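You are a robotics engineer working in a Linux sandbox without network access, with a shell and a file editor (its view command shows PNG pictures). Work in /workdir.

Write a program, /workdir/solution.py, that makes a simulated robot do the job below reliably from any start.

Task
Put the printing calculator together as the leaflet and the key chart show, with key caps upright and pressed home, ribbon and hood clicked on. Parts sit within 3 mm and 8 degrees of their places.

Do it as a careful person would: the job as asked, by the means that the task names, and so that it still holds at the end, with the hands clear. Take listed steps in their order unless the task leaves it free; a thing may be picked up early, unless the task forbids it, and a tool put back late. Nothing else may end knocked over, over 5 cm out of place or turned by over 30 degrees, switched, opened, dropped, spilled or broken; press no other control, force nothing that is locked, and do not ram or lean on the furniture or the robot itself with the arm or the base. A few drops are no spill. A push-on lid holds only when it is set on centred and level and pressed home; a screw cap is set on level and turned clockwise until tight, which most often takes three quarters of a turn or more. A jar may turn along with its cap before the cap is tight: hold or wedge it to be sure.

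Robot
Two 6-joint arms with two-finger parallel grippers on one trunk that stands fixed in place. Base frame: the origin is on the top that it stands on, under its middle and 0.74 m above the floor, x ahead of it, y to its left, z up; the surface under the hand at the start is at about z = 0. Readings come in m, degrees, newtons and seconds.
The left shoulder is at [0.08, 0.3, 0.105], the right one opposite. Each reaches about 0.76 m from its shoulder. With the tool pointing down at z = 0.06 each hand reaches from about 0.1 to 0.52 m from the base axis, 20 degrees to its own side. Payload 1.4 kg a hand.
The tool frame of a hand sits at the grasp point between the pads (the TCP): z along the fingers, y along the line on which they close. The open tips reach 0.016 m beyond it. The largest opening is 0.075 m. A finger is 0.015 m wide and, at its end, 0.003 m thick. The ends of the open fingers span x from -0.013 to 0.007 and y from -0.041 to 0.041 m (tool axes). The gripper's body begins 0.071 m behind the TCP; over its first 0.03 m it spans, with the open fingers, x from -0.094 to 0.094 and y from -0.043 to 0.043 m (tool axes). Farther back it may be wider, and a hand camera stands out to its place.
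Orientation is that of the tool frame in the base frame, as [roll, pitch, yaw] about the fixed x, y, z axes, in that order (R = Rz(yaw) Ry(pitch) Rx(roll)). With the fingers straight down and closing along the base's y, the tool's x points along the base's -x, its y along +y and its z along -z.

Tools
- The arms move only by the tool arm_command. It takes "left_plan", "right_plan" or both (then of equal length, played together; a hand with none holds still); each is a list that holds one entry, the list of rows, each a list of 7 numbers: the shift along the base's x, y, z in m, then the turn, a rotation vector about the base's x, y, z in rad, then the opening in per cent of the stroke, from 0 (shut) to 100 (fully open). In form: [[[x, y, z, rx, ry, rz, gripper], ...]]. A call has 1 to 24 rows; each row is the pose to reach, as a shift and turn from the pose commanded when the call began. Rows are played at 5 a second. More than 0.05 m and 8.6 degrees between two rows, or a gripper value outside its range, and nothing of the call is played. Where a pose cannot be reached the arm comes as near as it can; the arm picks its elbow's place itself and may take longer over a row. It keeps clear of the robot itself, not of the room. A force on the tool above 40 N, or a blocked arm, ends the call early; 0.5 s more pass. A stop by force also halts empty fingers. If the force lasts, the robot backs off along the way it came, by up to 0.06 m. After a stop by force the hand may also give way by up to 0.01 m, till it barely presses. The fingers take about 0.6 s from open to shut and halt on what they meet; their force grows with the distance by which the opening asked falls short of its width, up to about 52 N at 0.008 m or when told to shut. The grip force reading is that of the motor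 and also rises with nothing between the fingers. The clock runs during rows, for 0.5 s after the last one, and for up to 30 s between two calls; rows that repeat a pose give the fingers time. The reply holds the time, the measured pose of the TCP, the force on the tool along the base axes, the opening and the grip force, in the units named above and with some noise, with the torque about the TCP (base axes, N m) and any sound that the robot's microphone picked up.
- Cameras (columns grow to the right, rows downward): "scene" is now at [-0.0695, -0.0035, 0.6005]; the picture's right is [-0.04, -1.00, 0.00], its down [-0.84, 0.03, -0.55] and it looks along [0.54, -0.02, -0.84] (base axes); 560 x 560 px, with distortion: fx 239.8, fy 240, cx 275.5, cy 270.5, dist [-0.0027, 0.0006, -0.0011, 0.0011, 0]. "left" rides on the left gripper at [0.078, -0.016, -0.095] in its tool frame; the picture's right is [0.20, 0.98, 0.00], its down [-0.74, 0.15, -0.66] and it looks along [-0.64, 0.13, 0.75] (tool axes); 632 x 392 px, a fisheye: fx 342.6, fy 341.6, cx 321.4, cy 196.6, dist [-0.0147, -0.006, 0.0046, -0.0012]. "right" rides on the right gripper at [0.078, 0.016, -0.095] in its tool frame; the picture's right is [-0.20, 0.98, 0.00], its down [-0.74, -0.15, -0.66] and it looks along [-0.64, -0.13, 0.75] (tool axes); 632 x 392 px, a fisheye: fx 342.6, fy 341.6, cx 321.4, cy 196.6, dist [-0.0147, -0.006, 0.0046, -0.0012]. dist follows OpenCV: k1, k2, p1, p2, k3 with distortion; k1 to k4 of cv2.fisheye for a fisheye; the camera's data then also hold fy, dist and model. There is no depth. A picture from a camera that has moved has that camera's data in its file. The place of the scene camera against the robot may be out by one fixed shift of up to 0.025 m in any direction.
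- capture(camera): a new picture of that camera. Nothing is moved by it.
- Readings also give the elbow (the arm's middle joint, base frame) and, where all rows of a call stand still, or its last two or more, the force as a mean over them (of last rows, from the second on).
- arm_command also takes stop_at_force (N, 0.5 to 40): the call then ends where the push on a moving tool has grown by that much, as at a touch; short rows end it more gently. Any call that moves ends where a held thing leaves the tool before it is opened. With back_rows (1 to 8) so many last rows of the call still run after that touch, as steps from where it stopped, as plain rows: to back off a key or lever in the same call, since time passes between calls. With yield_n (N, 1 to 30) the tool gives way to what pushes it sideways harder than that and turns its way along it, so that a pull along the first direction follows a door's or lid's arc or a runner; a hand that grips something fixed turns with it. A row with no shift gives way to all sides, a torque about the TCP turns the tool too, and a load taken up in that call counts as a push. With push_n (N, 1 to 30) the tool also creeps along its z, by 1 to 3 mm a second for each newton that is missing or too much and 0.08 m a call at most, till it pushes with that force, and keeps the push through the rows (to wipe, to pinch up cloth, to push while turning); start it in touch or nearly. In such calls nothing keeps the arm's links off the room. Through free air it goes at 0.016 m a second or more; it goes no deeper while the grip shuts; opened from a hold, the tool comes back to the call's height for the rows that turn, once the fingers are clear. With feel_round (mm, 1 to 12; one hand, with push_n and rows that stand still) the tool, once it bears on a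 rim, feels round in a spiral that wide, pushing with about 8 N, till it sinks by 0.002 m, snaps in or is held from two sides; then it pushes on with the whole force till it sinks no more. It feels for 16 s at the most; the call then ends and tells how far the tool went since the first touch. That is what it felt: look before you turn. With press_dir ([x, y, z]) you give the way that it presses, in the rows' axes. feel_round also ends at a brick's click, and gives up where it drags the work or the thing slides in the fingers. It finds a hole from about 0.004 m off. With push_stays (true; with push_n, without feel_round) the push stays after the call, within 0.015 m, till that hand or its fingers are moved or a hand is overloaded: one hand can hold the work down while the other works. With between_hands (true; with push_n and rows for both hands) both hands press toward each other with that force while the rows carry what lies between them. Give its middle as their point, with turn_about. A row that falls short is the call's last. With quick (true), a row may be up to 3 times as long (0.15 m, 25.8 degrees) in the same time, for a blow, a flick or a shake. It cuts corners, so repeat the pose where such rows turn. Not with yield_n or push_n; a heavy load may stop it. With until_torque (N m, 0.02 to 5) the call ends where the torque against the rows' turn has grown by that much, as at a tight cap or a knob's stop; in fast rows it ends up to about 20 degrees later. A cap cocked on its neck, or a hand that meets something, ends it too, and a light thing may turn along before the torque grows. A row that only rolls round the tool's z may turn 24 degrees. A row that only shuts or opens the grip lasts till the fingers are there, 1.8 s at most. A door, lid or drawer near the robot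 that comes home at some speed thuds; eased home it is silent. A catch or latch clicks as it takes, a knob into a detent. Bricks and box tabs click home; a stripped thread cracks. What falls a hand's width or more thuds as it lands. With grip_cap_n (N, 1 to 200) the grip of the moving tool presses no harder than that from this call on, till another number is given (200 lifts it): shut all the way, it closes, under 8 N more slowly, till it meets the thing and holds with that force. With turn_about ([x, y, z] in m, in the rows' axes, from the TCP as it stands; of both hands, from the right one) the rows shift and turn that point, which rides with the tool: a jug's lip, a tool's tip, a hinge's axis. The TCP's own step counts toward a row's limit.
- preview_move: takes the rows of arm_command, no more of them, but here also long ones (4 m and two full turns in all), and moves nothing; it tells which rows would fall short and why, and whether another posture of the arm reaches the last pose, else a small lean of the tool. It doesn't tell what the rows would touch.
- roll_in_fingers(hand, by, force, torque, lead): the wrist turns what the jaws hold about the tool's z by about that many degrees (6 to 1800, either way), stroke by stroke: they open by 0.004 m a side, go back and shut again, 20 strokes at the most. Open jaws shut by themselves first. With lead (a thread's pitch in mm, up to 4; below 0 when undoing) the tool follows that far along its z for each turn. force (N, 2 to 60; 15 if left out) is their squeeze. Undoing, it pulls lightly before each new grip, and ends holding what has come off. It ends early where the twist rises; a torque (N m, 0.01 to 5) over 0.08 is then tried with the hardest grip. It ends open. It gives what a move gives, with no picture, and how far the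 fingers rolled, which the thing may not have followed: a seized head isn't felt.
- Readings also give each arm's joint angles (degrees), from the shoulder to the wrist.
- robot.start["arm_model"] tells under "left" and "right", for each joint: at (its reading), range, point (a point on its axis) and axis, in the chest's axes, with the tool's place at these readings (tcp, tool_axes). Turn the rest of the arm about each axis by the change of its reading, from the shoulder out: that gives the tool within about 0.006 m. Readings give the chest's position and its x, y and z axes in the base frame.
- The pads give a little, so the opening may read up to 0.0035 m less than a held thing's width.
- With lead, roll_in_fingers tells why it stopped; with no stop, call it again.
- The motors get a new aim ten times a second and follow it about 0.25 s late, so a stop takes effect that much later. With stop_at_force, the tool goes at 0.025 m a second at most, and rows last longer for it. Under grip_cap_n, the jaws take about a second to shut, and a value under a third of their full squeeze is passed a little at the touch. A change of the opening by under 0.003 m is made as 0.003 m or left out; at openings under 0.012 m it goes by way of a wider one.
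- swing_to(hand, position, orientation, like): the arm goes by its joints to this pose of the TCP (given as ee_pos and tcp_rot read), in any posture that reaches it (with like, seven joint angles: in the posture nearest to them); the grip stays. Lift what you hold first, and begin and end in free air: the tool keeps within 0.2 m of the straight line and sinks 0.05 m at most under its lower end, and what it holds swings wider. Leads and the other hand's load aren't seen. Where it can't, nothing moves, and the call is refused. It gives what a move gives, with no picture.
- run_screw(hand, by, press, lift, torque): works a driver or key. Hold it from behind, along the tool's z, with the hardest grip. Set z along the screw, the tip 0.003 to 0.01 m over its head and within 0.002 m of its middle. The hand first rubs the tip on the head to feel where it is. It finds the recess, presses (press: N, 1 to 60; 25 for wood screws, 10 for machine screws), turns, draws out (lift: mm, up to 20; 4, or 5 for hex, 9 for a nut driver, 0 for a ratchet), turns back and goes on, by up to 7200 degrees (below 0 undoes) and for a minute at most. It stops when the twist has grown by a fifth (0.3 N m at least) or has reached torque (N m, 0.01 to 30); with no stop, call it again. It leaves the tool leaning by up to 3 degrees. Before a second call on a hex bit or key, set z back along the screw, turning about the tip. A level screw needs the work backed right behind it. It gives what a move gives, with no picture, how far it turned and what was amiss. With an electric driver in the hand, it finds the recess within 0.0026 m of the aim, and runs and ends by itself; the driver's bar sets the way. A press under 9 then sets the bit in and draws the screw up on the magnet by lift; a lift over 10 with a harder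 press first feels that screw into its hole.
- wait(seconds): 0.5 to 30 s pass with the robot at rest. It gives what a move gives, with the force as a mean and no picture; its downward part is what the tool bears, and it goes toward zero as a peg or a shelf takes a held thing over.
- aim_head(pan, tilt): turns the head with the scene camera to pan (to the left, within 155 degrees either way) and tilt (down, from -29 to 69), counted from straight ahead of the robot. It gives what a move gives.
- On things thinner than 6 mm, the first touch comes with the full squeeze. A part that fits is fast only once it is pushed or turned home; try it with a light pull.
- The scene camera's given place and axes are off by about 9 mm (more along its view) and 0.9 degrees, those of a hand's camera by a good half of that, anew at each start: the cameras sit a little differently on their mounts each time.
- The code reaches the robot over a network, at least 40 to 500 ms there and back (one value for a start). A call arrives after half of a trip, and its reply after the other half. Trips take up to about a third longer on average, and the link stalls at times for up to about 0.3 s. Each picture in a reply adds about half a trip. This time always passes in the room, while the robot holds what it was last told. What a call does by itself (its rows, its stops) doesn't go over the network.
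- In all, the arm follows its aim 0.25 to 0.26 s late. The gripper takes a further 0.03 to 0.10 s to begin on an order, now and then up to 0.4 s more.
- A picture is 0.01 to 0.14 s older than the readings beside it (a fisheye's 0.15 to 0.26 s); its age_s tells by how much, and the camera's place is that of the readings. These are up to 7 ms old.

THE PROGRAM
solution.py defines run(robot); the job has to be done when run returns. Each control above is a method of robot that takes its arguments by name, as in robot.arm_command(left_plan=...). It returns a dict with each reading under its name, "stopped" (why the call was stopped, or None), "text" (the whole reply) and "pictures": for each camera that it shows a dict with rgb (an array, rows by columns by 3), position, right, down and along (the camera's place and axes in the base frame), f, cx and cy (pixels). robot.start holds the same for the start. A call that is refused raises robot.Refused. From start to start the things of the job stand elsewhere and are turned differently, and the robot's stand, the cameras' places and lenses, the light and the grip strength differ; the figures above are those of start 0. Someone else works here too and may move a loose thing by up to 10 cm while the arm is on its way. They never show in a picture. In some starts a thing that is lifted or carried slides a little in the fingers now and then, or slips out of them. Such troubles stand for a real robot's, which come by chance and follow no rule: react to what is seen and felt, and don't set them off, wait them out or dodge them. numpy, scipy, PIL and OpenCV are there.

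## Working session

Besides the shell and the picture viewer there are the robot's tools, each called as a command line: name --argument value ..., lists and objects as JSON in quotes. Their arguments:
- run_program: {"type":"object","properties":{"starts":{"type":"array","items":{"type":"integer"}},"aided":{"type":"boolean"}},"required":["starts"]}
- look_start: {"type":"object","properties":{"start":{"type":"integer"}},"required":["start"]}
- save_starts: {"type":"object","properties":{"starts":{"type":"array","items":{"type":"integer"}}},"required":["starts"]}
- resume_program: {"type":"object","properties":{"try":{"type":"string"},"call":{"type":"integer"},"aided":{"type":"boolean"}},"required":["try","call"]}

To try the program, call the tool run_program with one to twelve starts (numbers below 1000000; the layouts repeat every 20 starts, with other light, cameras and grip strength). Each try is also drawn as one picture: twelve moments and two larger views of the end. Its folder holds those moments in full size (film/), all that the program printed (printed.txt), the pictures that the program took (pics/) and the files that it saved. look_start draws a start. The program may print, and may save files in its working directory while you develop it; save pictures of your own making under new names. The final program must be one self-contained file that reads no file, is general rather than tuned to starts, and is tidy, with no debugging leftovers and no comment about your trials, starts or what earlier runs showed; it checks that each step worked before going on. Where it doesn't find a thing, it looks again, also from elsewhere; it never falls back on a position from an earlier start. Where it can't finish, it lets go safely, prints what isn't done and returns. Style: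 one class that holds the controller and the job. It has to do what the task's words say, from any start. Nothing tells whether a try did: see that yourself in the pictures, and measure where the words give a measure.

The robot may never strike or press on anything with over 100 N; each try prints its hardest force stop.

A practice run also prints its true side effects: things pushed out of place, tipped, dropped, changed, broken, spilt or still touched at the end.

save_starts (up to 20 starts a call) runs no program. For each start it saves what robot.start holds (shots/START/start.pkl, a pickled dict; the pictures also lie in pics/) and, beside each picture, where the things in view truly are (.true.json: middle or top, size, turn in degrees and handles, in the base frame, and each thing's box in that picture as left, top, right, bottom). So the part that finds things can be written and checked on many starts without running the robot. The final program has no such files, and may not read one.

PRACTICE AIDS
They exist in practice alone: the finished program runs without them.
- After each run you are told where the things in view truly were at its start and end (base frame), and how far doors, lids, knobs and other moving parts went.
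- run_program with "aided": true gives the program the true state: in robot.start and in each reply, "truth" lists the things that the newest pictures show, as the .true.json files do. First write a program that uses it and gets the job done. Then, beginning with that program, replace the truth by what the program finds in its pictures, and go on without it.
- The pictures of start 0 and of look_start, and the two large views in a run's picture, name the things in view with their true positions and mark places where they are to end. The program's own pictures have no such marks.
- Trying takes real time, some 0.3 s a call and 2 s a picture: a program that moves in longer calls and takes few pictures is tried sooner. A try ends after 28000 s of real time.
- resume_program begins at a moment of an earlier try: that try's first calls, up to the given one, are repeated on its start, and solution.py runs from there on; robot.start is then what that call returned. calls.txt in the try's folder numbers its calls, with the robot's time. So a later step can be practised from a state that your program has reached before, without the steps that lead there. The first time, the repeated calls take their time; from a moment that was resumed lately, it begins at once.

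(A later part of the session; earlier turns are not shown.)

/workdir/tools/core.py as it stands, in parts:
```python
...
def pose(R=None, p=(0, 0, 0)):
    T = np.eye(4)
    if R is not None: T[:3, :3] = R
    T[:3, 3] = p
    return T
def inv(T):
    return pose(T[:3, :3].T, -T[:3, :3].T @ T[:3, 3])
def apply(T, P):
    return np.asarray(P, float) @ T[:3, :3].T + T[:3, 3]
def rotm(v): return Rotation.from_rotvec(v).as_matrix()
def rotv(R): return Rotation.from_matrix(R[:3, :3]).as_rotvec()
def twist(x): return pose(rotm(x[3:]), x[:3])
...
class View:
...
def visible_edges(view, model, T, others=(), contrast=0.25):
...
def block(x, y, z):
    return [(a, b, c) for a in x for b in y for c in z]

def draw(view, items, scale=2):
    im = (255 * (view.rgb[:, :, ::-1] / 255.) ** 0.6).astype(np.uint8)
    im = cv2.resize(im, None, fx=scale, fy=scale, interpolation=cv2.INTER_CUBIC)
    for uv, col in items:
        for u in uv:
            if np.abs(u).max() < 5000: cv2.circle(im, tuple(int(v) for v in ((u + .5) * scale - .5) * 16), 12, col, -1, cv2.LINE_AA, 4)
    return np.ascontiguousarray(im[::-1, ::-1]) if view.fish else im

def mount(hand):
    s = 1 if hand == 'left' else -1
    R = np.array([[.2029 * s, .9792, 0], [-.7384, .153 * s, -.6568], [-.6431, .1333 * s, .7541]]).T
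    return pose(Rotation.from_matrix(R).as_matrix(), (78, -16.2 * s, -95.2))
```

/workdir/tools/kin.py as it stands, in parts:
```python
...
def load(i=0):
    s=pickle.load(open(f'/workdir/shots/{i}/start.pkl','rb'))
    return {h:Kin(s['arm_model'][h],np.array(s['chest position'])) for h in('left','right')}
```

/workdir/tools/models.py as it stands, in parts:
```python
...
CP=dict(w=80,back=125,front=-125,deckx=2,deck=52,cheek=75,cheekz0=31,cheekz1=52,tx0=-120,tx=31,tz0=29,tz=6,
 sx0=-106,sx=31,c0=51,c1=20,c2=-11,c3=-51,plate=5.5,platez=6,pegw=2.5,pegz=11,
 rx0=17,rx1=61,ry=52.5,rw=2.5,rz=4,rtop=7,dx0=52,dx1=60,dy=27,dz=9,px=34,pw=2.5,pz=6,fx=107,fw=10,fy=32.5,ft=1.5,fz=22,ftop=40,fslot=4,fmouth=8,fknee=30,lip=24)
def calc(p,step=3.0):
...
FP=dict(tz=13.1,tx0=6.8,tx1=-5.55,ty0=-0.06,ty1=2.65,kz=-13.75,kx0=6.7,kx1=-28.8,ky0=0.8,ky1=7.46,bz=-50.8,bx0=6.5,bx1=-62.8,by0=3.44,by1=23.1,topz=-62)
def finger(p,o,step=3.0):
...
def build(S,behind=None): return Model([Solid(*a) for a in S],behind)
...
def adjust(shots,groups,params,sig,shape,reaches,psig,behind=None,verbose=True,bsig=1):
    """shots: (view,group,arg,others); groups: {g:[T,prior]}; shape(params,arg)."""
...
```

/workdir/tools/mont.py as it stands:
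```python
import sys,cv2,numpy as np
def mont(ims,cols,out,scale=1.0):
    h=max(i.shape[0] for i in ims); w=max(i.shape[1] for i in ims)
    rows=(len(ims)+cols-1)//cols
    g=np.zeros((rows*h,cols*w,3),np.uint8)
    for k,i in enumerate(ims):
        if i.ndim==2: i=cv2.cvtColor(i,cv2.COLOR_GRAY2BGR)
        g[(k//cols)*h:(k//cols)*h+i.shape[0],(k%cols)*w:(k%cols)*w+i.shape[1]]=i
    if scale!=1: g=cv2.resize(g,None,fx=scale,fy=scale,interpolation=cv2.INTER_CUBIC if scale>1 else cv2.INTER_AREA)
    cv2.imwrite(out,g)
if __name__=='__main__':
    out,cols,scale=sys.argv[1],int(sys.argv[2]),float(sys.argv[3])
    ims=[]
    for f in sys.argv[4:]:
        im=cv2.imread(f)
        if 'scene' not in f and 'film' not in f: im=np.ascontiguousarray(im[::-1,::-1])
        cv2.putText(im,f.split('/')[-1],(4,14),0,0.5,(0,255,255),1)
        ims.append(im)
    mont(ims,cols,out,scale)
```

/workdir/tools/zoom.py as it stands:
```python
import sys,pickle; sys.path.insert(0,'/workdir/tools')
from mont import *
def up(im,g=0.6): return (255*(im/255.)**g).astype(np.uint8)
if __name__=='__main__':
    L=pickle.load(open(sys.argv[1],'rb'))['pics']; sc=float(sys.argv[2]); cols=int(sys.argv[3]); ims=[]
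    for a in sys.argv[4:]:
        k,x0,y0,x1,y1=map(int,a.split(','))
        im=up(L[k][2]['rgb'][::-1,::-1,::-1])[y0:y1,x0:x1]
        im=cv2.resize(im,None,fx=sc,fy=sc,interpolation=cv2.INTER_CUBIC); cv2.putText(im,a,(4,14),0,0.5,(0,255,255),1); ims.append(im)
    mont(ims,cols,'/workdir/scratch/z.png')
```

```bash
cd /workdir && cat > scratch/c3.py <<'EOF'
import sys,time; sys.path.insert(0,'tools')
from models import *; from mont import mont
np.set_printoptions(suppress=True,linewidth=160,precision=2)
L=pickle.load(open('runs/005_start0/log.pkl','rb'))['pics']
FPp,HE=pickle.load(open('scratch/FP.pkl','rb')); P,G=pickle.load(open('scratch/CP1.pkl','rb')); C=pickle.load(open('scratch/C2.pkl','rb'))
def others(k):
    h=L[k][1]; return ((build(finger(FP,L[k][3][h+'_opening']*1000)),HE[(0,h)][0]),)
shots=[(View(L[k][2]),k,0,others(k)) for k in C]; groups={k:[T,T] for k,T in C.items()}
sig={k:3 for k in CP}
P['deck']=52; P['back']=125; P['w']=80
for k in('deck','back','w'): sig[k]=.001
sig['back']=3; P['rx0']=15;sig['rx0']=.001
P,st=adjust(shots,groups,P,sig,lambda p,a:calc(p),(4,4,3,3,3,3),(3,3,3,.02,.02,.02),bsig=1)
print(np.array(st))
pickle.dump((P,groups),open('scratch/CP2.pkl','wb'))
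EOF
time python scratch/c3.py
cat > scratch/k2.py <<'EOF'
import sys,time; sys.path.insert(0,'tools')
from models import *; import kin
from scipy.optimize import least_squares
np.set_printoptions(suppress=True,linewidth=160,precision=2)
L=pickle.load(open('runs/005_start0/log.pkl','rb'))['pics']
FPp,HE=pickle.load(open('scratch/FP.pkl','rb')); P,G=pickle.load(open('scratch/CP2.pkl','rb')); K=kin.load(0)
def fk(h,q):
    p,R,J=K[h].fk(q); return pose(R,p*1000)
for mode in ('off','off+he','off+he+sag'):
    def res(x,show=False):
        r=[]
        W=pose(None,(350,0,0))@twist(np.r_[x[0:3],0,0,x[3]]); s=1+x[4]
        for k,(T,_) in G.items():
            h=L[k][1]; j=5+(h=='right')*16; y=x[j:j+16]
            q=np.radians(np.array(L[k][3][h+'_joint angles'])[[0,1,3,4,5,6]])
            tool=View(L[k][2]).read@inv(mount(h)) if k not in TOOL else TOOL[k]; TOOL[k]=tool
            dq=y[:6].copy()
            if 'sag' in mode:
                p,R,J=K[h].fk(q); dq[1:4]+=y[12:15]*J[2,1:4]
            tr=fk(h,q+dq)@inv(fk(h,q))@tool
            cam=tr@twist(y[6:12]*('he' in mode))@inv(HE[(0,h)][0])
            T=T.copy(); T[:3,3]*=s
            seen=W@inv(T)@HE[(0,h)][0]; pred=cam@HE[(0,h)][0]
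            e=np.r_[seen[:3,3]-pred[:3,3],np.degrees(rotv(seen@inv(pred)))]
            if show: print(k,h,e)
            r.append(e*[1,1,1,3,3,3])
        pr=np.r_[x[:4]/[5,5,2,.01],x[4]/.05,x[5:21]/np.r_[[.03]*6,[2]*3,[.01]*3,[.1]*4],x[21:]/np.r_[[.03]*6,[2]*3,[.01]*3,[.1]*4]]
        return np.r_[np.ravel(r),pr]
    TOOL={}
    o=least_squares(res,np.zeros(37),loss='soft_l1')
    x=o.x; print(mode,'calc',x[:3],np.degrees(x[3]),'scale',x[4]*100)
    for j in(5,21): print(' dq',np.degrees(x[j:j+6]),'he',x[j+6:j+9],np.degrees(x[j+9:j+12]),'sag',np.degrees(x[j+12:j+15]))
    r=res(x,mode=='off+he')[:len(G)*6].reshape(-1,6)/[1,1,1,3,3,3]; print(' rms',np.sqrt((r**2).mean(0)))
EOF
python scratch/k2.py
```

```text
reach 4 inl 0.701 bias 0.261
reach 4 inl 0.706 bias 0.272
reach 3 inl 0.704 bias 0.285
reach 3 inl 0.704 bias 0.287
reach 3 inl 0.704 bias 0.288
reach 3 inl 0.703 bias 0.289
w=80.00(0.00) back=124.99(0.16) front=-124.42(0.12) deckx=2.95(0.08) deck=52.00(0.00) cheek=75.04(0.04) cheekz0=27.82(0.14) cheekz1=50.46(0.07) tx0=-119.87(0.10) tx=30.27(0.02) tz0=28.17(0.12) tz=6.07(0.03) sx0=-104.83(0.10) sx=30.44(0.02) c0=51.07(0.04) c1=20.57(0.04) c2=-9.87(0.04) c3=-49.14(0.04) plate=5.32(0.01) platez=6.24(0.04) pegw=2.50(3.00) pegz=11.00(3.00) rx0=15.00(0.00) rx1=58.52(0.17) ry=52.62(0.03) rw=2.66(0.04) rz=5.49(0.12) rtop=7.25(0.07) dx0=48.84(0.09) dx1=56.36(0.14) dy=29.32(0.06) dz=8.81(0.07) px=32.99(0.11) pw=2.92(0.05) pz=6.09(0.14) fx=105.55(0.13) fw=9.05(0.12) fy=32.25(0.05) ft=1.85(0.06) fz=23.55(0.25) ftop=37.73(0.17) fslot=2.88(0.18) fmouth=6.19(0.37) fknee=31.73(0.95) lip=22.01(0.16)
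[0.82 0.66 0.76 0.72 0.65 0.63 0.67 0.64 0.72 0.66 0.69 0.53 0.58 0.75 0.72 0.73 0.85 0.71 0.79 0.76 0.68 0.7  0.82 0.64 0.75 0.71 0.67 0.65 0.64 0.72 0.71
 0.78]
off calc [-4.89 -5.04 -1.71] -1.112343167084992 scale 2.3248749450735615
 dq [ 1.8  -0.37  0.55 -0.03  2.36 -0.05] he [ 0.  0. -0.] [ 0.  0. -0.] sag [ 0. -0.  0.]
 dq [-0.6  -0.13  0.62  2.38  1.71  0.73] he [0. 0. 0.] [0. 0. 0.] sag [0. 0. 0.]
 rms [0.88 0.76 0.83 0.25 0.33 0.22]
off+he calc [-4.55 -4.88 -1.74] -1.1101115560929458 scale 2.654676002653953
 dq [ 1.73 -0.2   0.46  0.05  2.38 -0.11] he [ 0.08 -0.42 -1.34] [ 0.08 -0.26  0.03] sag [-0. -0.  0.]
 dq [-0.63 -0.01  0.69  2.26  1.77  0.65] he [-0.19  0.41 -1.64] [-0.1  -0.13  0.03] sag [0. 0. 0.]
6 left [-0.52  0.37  1.27 -0.09 -0.07  0.27]
7 left [ 0.44 -0.   -0.47  0.23 -0.09  0.27]
8 left [-0.01 -2.37 -1.66 -0.01 -0.9   0.21]
9 left [ 0.19  0.33 -0.63  0.24  0.03  0.06]
10 left [ 0.5   0.71 -1.67  0.36  0.11  0.08]
11 left [-1.06 -0.38  0.27 -0.03 -0.01 -0.23]
12 left [ 0.18  0.06  0.23 -0.11  0.24 -0.29]
13 left [-0.58  0.35  0.83 -0.16 -0.05 -0.57]
14 left [ 0.12 -0.49  1.3   0.34 -0.2  -0.12]
15 left [ 0.71  0.44 -0.13  0.29 -0.12  0.03]
16 left [-0.01 -0.08 -1.42  0.37 -0.02  0.09]
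17 left [-0.47 -0.11  0.09 -0.    0.17 -0.26]
18 left [-0.58  0.22  0.48 -0.31 -0.08  0.04]
19 left [ 0.48  0.25  1.62 -0.06 -0.11 -0.02]
20 left [ 1.17 -0.34  0.07  0.23  0.44  0.22]
21 left [-0.95 -0.98 -0.32 -0.08 -0.27  0.09]
33 right [-0.03  0.13 -0.57  0.45 -0.34 -0.19]
34 right [ 0.56  0.21 -0.43 -0.12 -0.13 -0.3 ]
35 right [ 0.9  -0.02 -0.78  0.04 -0.44 -0.21]
36 right [-0.09 -0.93 -0.47 -0.21  0.11 -0.09]
37 right [ 0.6  -0.92 -1.41 -0.27  0.26 -0.01]
38 right [-2.04  0.47  0.52 -0.08 -0.03  0.22]
39 right [-1.24  0.76  0.39 -0.23  0.44  0.19]
40 right [-0.62  0.26  0.66 -0.15 -0.01  0.47]
41 right [ 0.16  0.26  0.84 -0.2  -0.03  0.01]
42 right [ 1.44 -1.31  0.16 -0.34  0.05 -0.12]
43 right [ 0.5  -0.47 -0.82 -0.21 -0.03 -0.21]
44 right [-0.27  0.46  0.4  -0.17  0.15  0.19]
45 right [-0.58  0.08  0.42  0.3  -0.16  0.08]
46 right [ 0.54  0.19  1.21  0.1  -0.01 -0.03]
47 right [ 0.91 -0.03  0.48 -0.07  0.33 -0.25]
48 right [-1.45  0.85 -0.89  0.39 -0.51  0.04]
 rms [0.78 0.66 0.86 0.23 0.27 0.21]
off+he+sag calc [-5.24 -4.91 -1.46] -1.1321963953512457 scale 2.403008892035342
 dq [ 1.79 -0.13  0.91  0.16  2.35 -0.09] he [ 0.2  -0.34 -0.57] [ 0.02 -0.29  0.02] sag [ 0.23  2.16 -4.11]
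 dq [-0.57 -0.12  1.22  2.4   1.72  0.69] he [ 0.05  0.16 -0.51] [-0.01 -0.15  0.06] sag [-0.12  2.58 -5.85]
 rms [0.73 0.62 0.72 0.23 0.23 0.22]
real	0m5.586s
user	0m6.589s
sys	0m0.135s
```

```bash
cd /workdir && cat > scratch/c4.py <<'EOF'
import sys,time; sys.path.insert(0,'tools')
from models import *; from mont import mont
import json
np.set_printoptions(suppress=True,linewidth=160,precision=2)
L=pickle.load(open('runs/005_start0/log.pkl','rb'))['pics']
FPp,HE=pickle.load(open('scratch/FP.pkl','rb')); P,G=pickle.load(open('scratch/CP2.pkl','rb'))
th=json.load(open('shots/0/pics/000_scene.true.json'))['things']
def others(k):
    h=L[k][1]; return ((build(finger(FP,L[k][3][h+'_opening']*1000)),HE[(0,h)][0]),)
COL={'minus':(200,40,40),'plus':(40,90,200),'total':(50,170,90)}
def world(p,a):
    W=pose(rotm([0,0,np.radians(p['yaw'])]),(p['X'],p['Y'],p['Z'])); s=1+p['s']/100
    S=[(apply(W,np.array(a)*s),*b) for a,*b in calc(P)]
    for t in th:
        n=t['name'].split()[0]
        if n in('one','paper'): continue
        T=pose(rotm([0,0,np.radians(t['yaw'])]),(t['centre'][0]*1000,t['centre'][1]*1000,4))
        if n=='ribbon': l,w,h,c=p['il'],p['iw'],p['ih'],(30,30,35)
        elif n=='printer': l,w,h,c=p['hl'],p['hw'],p['hh'],(230,225,190)
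        else: l,w,h,c=p['zl'] if n=='zero' else p['cw'],p['cw'],p['ch'],COL.get(n,(230,230,230))
        S.append((apply(T,block((-l/2,l/2),(-w/2,w/2),(0,h))),c,.55,2))
    return S
Q=dict(X=347,Y=-2,Z=0,yaw=-.5,s=1,il=56,iw=22,ih=15,hl=120,hw=52,hh=24,zl=50,cw=17,ch=13)
W=pose(rotm([0,0,np.radians(Q['yaw'])]),(Q['X'],Q['Y'],Q['Z']))
groups={}
for k,(T,_) in G.items():
    T=T.copy(); T[:3,3]*=1.01; T=T@inv(W); groups[k]=[T,T]
shots=[(View(L[k][2]),k,0,others(k)) for k in G]
sig=dict(X=5,Y=5,Z=2,yaw=2,s=3,il=1,iw=1,ih=1,hl=1,hw=1,hh=1,zl=1,cw=1,ch=1)
Q,st=adjust(shots,groups,Q,sig,world,(10,8,6,5,4,4,3,3,3),(3,3,3,.02,.02,.02),bsig=1)
print(np.array(st))
m=build(world(Q,0)); ims=[]
for k in (6,9,14,33,36,42):
    v=View(L[k][2]); T=groups[k][0]; i,uv,n,w=visible_edges(v,m,T,others(k)); ims.append(draw(v,[(uv,(0,255,0))],1.5))
mont(ims,2,'scratch/z.png')
pickle.dump((Q,groups),open('scratch/CP3.pkl','wb'))
EOF
time python scratch/c4.py
```

```text
reach 10 inl 0.708 bias 0.293
reach 8 inl 0.729 bias 0.302
reach 6 inl 0.731 bias 0.309
reach 5 inl 0.73 bias 0.312
reach 4 inl 0.73 bias 0.319
reach 4 inl 0.729 bias 0.318
reach 3 inl 0.728 bias 0.326
reach 3 inl 0.727 bias 0.325
reach 3 inl 0.727 bias 0.326
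X=351.30(0.05) Y=0.01(0.06) Z=-3.09(0.07) yaw=-0.03(0.01) s=1.59(0.04) il=55.26(0.31) iw=21.58(0.12) ih=14.51(0.11) hl=119.72(0.16) hw=52.11(0.07) hh=23.70(0.06) zl=50.69(0.32) cw=16.61(0.04) ch=12.05(0.05)
[0.85 0.71 0.77 0.74 0.63 0.74 0.75 0.65 0.72 0.62 0.66 0.52 0.56 0.73 0.71 0.76 0.82 0.71 0.82 0.76 0.67 0.74 0.87 0.77 0.82 0.78 0.71 0.69 0.69 0.74 0.74
 0.8 ]
real	0m8.609s
user	0m8.550s
sys	0m0.260s
```

View /workdir/scratch/z.png

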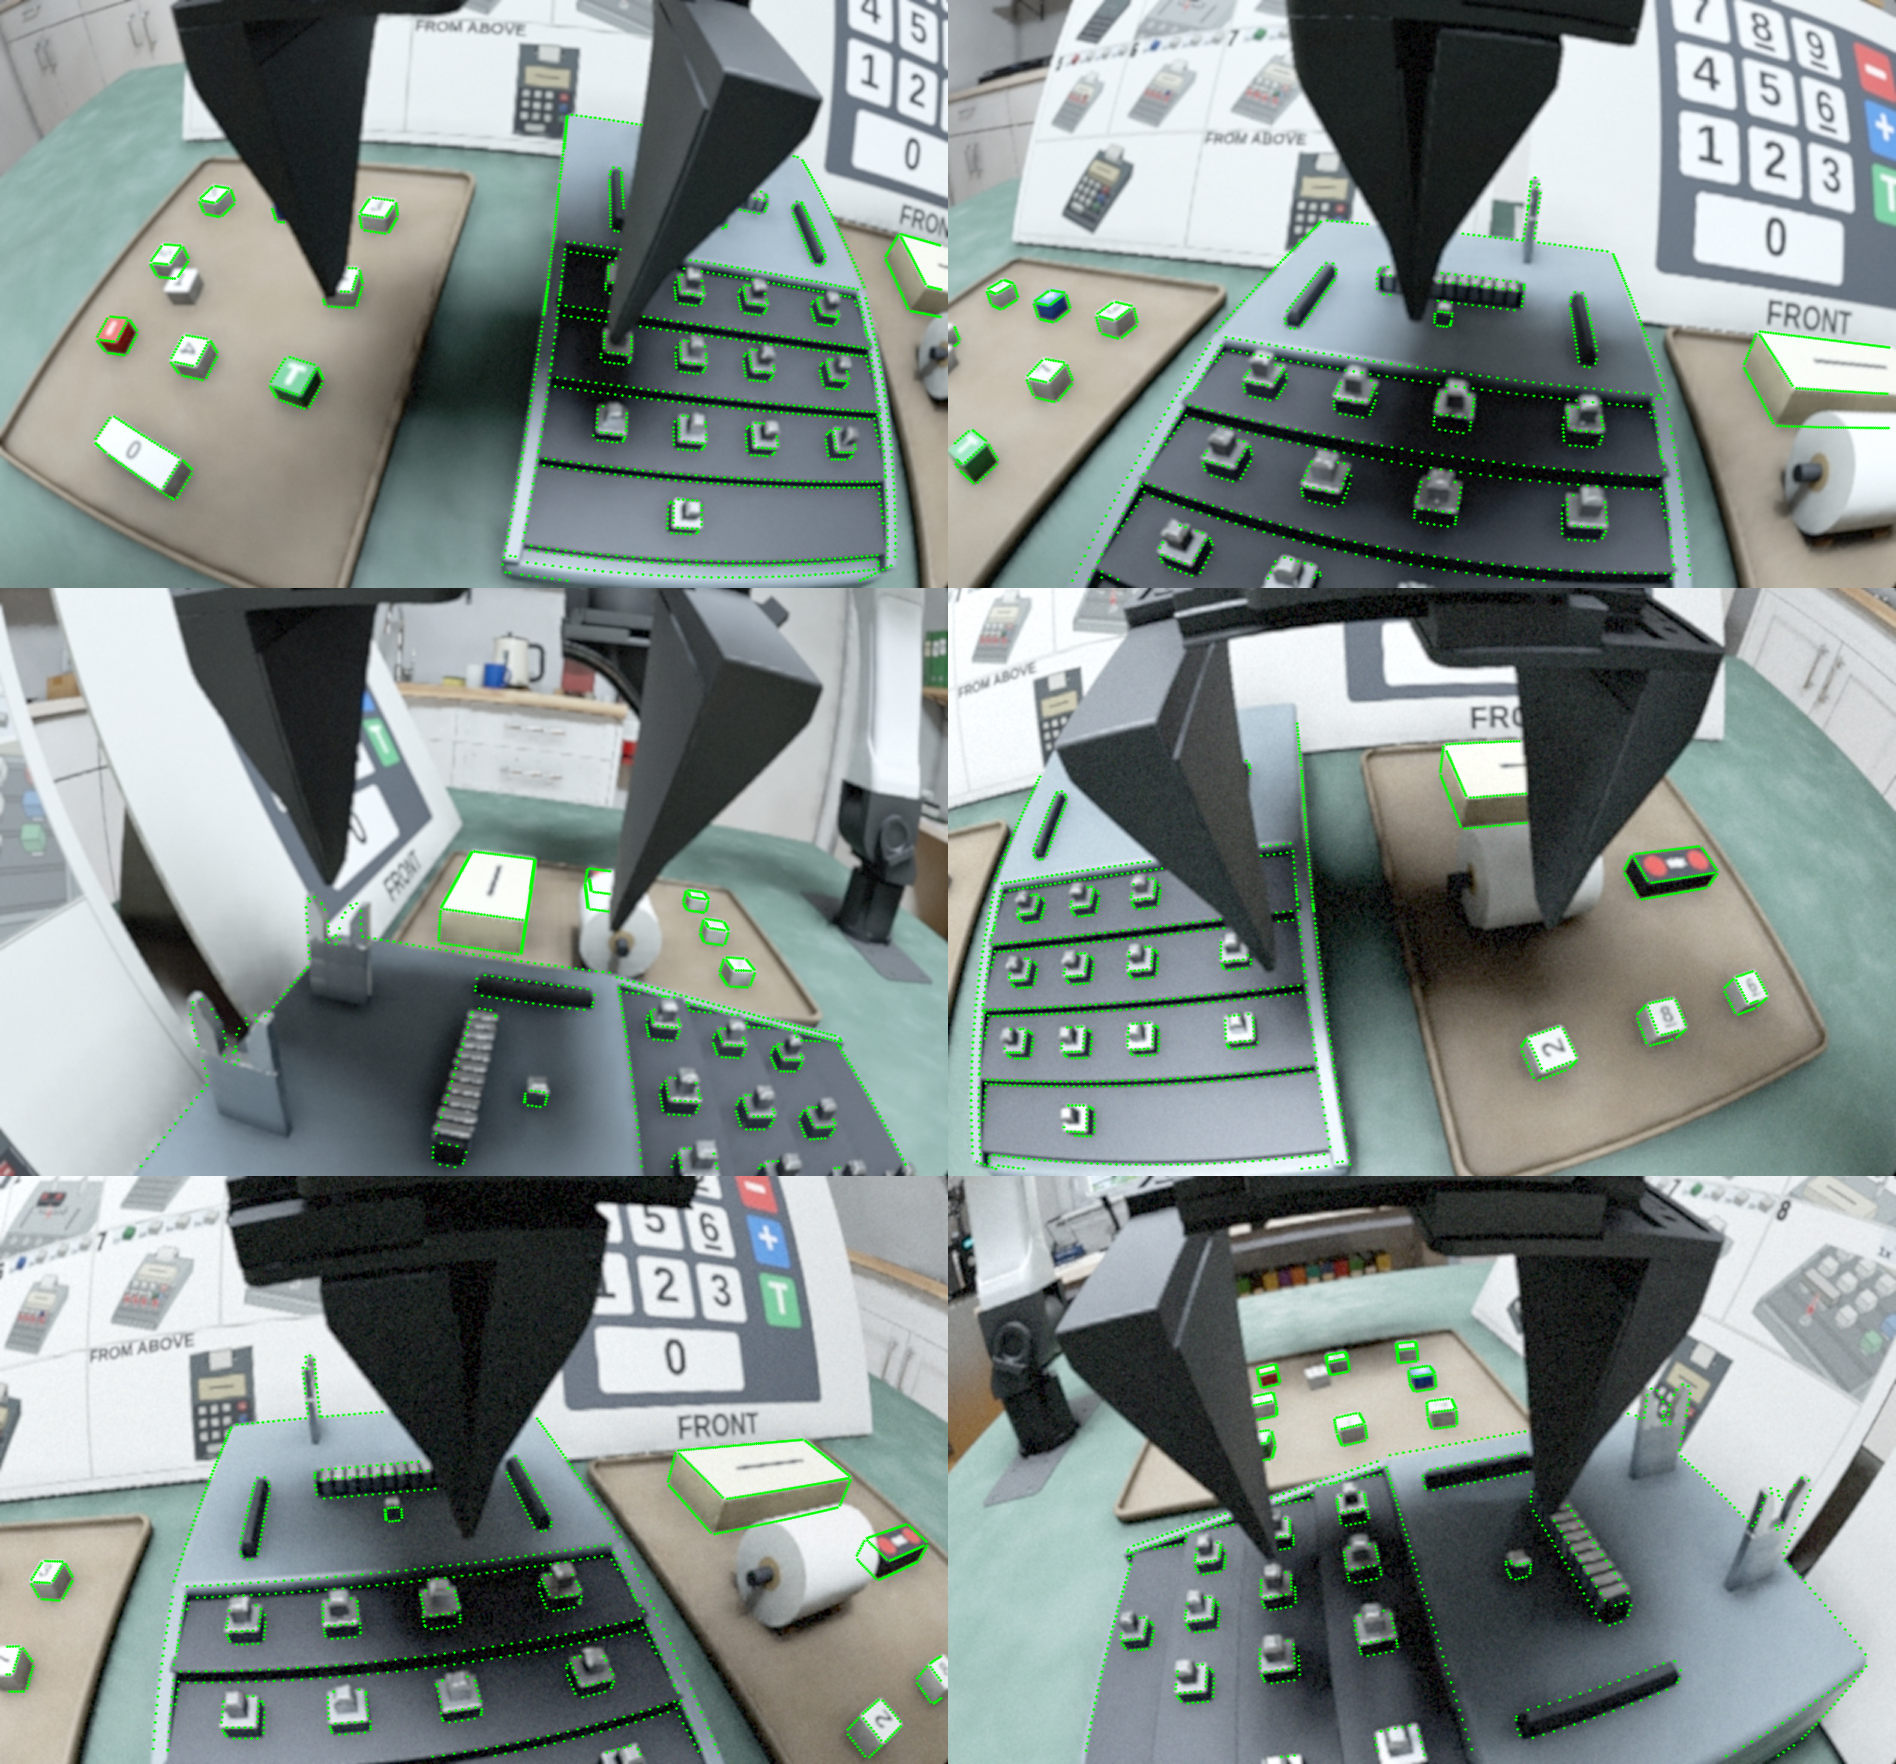

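```bash
cd /workdir && python tools/zoom.py runs/005_start0/log.pkl 4.5 3 14,100,180,280,392 41,430,150,610,362 13,100,130,280,342 16,120,230,300,350 10,230,200,410,320 19,180,140,360,300
```

```text
(no output)
```

View /workdir/scratch/z.png

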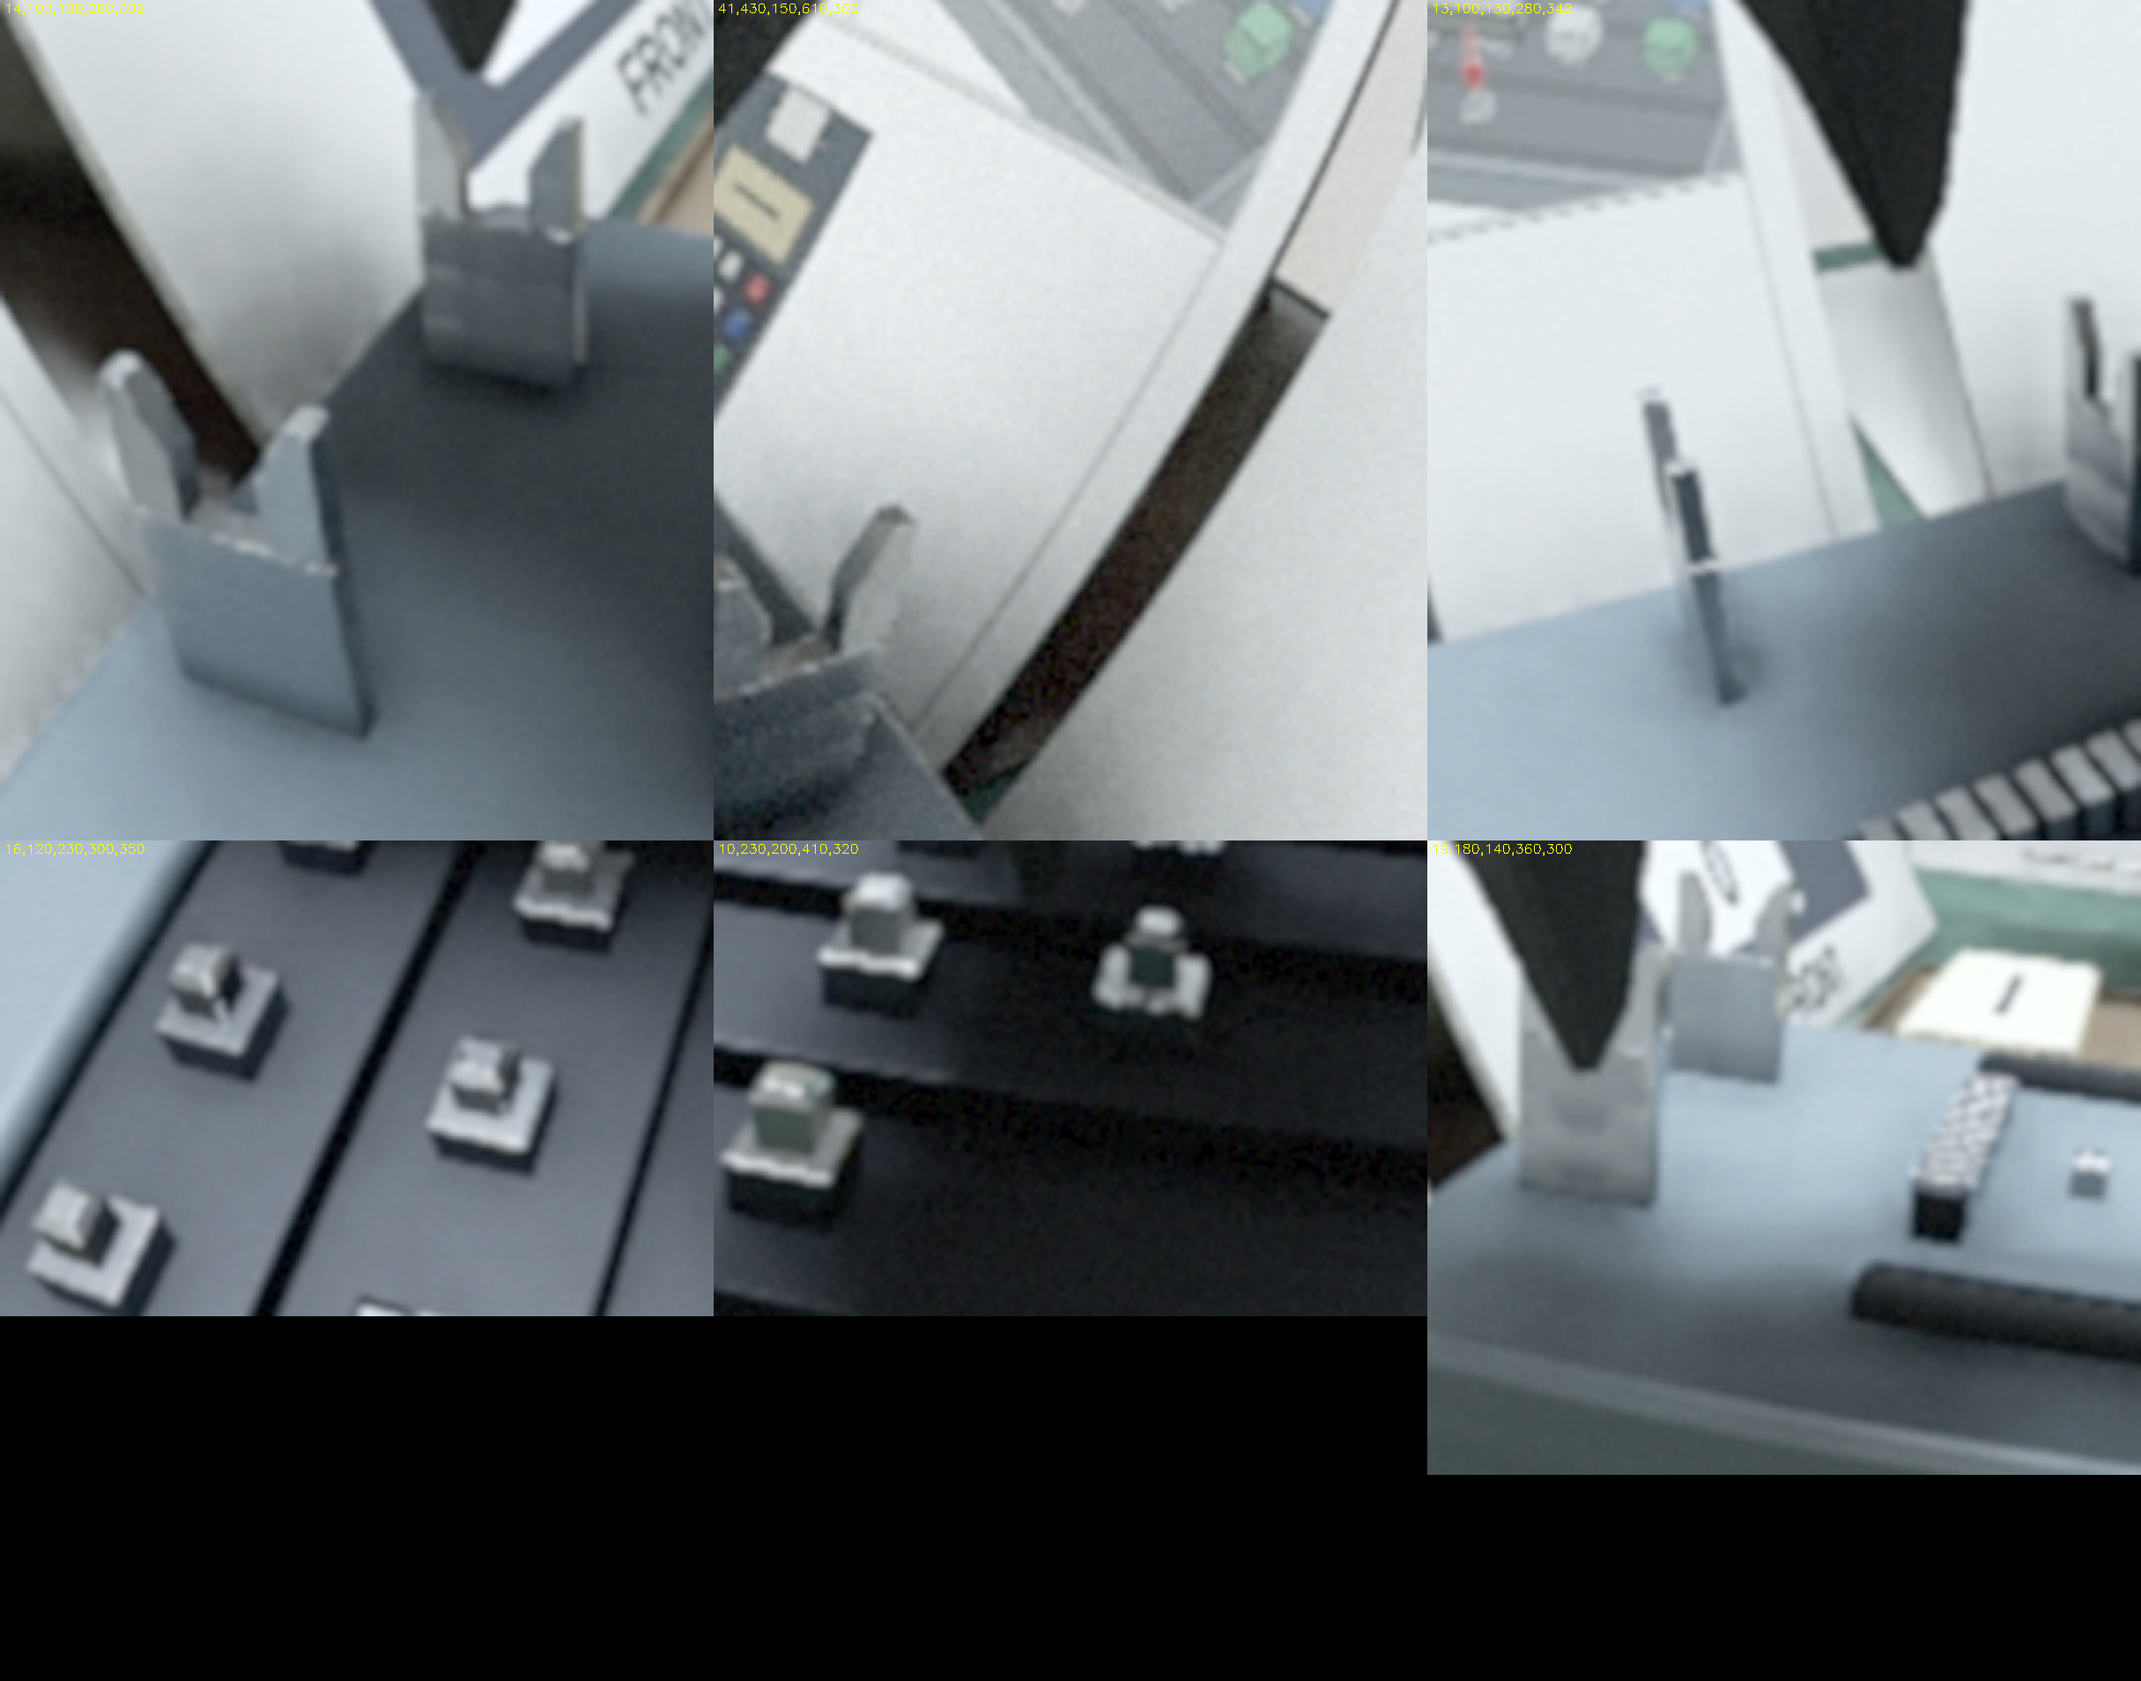

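```bash
cd /workdir && cat > scratch/c5.py <<'EOF'
import sys,time; sys.path.insert(0,'tools')
from models import *; from mont import mont
import json
np.set_printoptions(suppress=True,linewidth=160,precision=2)
L=pickle.load(open('runs/005_start0/log.pkl','rb'))['pics']
FPp,HE=pickle.load(open('scratch/FP.pkl','rb')); P,_=pickle.load(open('scratch/CP2.pkl','rb')); Q,G=pickle.load(open('scratch/CP3.pkl','rb'))
th=json.load(open('shots/0/pics/000_scene.true.json'))['things']
def others(k):
    h=L[k][1]; return ((build(finger(FP,L[k][3][h+'_opening']*1000)),HE[(0,h)][0]),)
COL={'minus':(200,40,40),'plus':(40,90,200),'total':(50,170,90)}
P={k:v*1.0159 for k,v in P.items()}
for k in 'back front deckx tx0 sx0 rx0 rx1 dx0 dx1 px fx'.split(): P[k]+=1.3
for k in 'deck cheekz0 cheekz1 tz0 lip'.split(): P[k]-=2.8
P.update(fslot=4,fmouth=7.5,fw=10,fknee=30,fz=22,ftop=38,pegw=2.5,pegz=12.5,pegk=11,pegt=1.3)
def calc2(p):
    S=[s for s in calc(p) if s[3]!=0]
    for r in range(4):
        z=p['tz0']+r*p['tz']; x=p['sx0']+r*p['sx']
        for y in ((p['c0'],p['c1'],p['c2'],p['c3']) if r else (p['c1'],)):
            w=p['pegw'];t=p['pegt']
            S.append((block((x-w,x+w),(y-w,y+w),(z+p['platez'],z+p['pegk']))+block((x-t,x+t),(y-t,y+t),(z+p['pegz'],)),STEEL,.6,2))
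    return S
def world(p,a):
    S=[(np.array(a)+[350,0,0],*b) for a,*b in calc2(p)]
    for t in th:
        n=t['name'].split()[0]
        if n in('one','paper'): continue
        T=pose(rotm([0,0,np.radians(t['yaw'])]),(t['centre'][0]*1000,t['centre'][1]*1000,4))
        if n=='ribbon': l,w,h,c,z=p['il'],p['iw'],p['ih'],(30,30,35),7.5
        elif n=='printer': l,w,h,c,z=p['hl'],p['hw'],p['hh'],(230,225,190),12
        else: l,w,h,c,z=p['zl'] if n=='zero' else p['cw'],p['cw'],p['ch'],COL.get(n,(230,230,230)),6.5
        S.append((apply(T,block((-l/2,l/2),(-w/2,w/2),(z-h/2,z+h/2))),c,.55,2))
    return S
for k in 'il iw ih hl hw hh zl cw ch'.split(): P[k]=Q[k]
groups={k:[T,T] for k,(T,_) in G.items()}
shots=[(View(L[k][2]),k,0,others(k)) for k in G]
sig={k:1.5 for k in P}
P,st=adjust(shots,groups,P,sig,world,(4,4,3,3,3,3),(3,3,3,.02,.02,.02),bsig=1)
m=build(world(P,0)); ims=[]
for k,(x,y) in ((14,(100,180)),(41,(330,150)),(16,(120,200)),(10,(230,180)),(19,(180,140)),(11,(180,140))):
    v=View(L[k][2]); T=groups[k][0]; i,uv,n,w=visible_edges(v,m,T,others(k)); ims.append(draw(v,[(uv,(0,255,0))],3.5)[int(y*3.5):int(y*3.5)+700,int(x*3.5):int(x*3.5)+630])
mont(ims,3,'scratch/z.png')
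pickle.dump((P,groups),open('scratch/CP4.pkl','wb'))
EOF
time python scratch/c5.py
```

```text
reach 4 inl 0.734 bias 0.322
reach 4 inl 0.738 bias 0.327
reach 3 inl 0.733 bias 0.325
reach 3 inl 0.733 bias 0.322
reach 3 inl 0.732 bias 0.323
reach 3 inl 0.732 bias 0.322
w=81.44(0.04) back=127.90(0.11) front=-124.00(0.09) deckx=4.58(0.07) deck=49.92(0.06) cheek=76.35(0.04) cheekz0=25.97(0.09) cheekz1=48.34(0.07) tx0=-120.43(0.04) tx=30.85(0.02) tz0=25.96(0.07) tz=6.07(0.02) sx0=-105.01(0.05) sx=30.98(0.02) c0=52.03(0.04) c1=21.00(0.03) c2=-10.00(0.03) c3=-49.99(0.04) plate=5.40(0.01) platez=6.42(0.03) pegw=2.77(0.01) pegz=13.78(0.11) rx0=16.79(0.09) rx1=61.02(0.15) ry=53.44(0.03) rw=2.78(0.03) rz=5.30(0.12) rtop=7.40(0.07) dx0=51.11(0.08) dx1=58.78(0.14) dy=29.77(0.06) dz=8.87(0.07) px=35.03(0.10) pw=2.96(0.05) pz=6.14(0.14) fx=107.04(0.09) fw=10.93(0.08) fy=32.56(0.04) ft=1.84(0.05) fz=23.88(0.19) ftop=38.86(0.13) fslot=4.61(0.12) fmouth=8.20(0.23) fknee=31.82(0.52) lip=19.99(0.11) pegk=12.57(0.04) pegt=1.91(0.09) il=55.19(0.32) iw=21.55(0.13) ih=14.41(0.15) hl=119.88(0.14) hw=51.96(0.07) hh=23.67(0.08) zl=50.29(0.31) cw=16.65(0.04) ch=12.06(0.05)
real	0m8.429s
user	0m9.579s
sys	0m0.192s
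```

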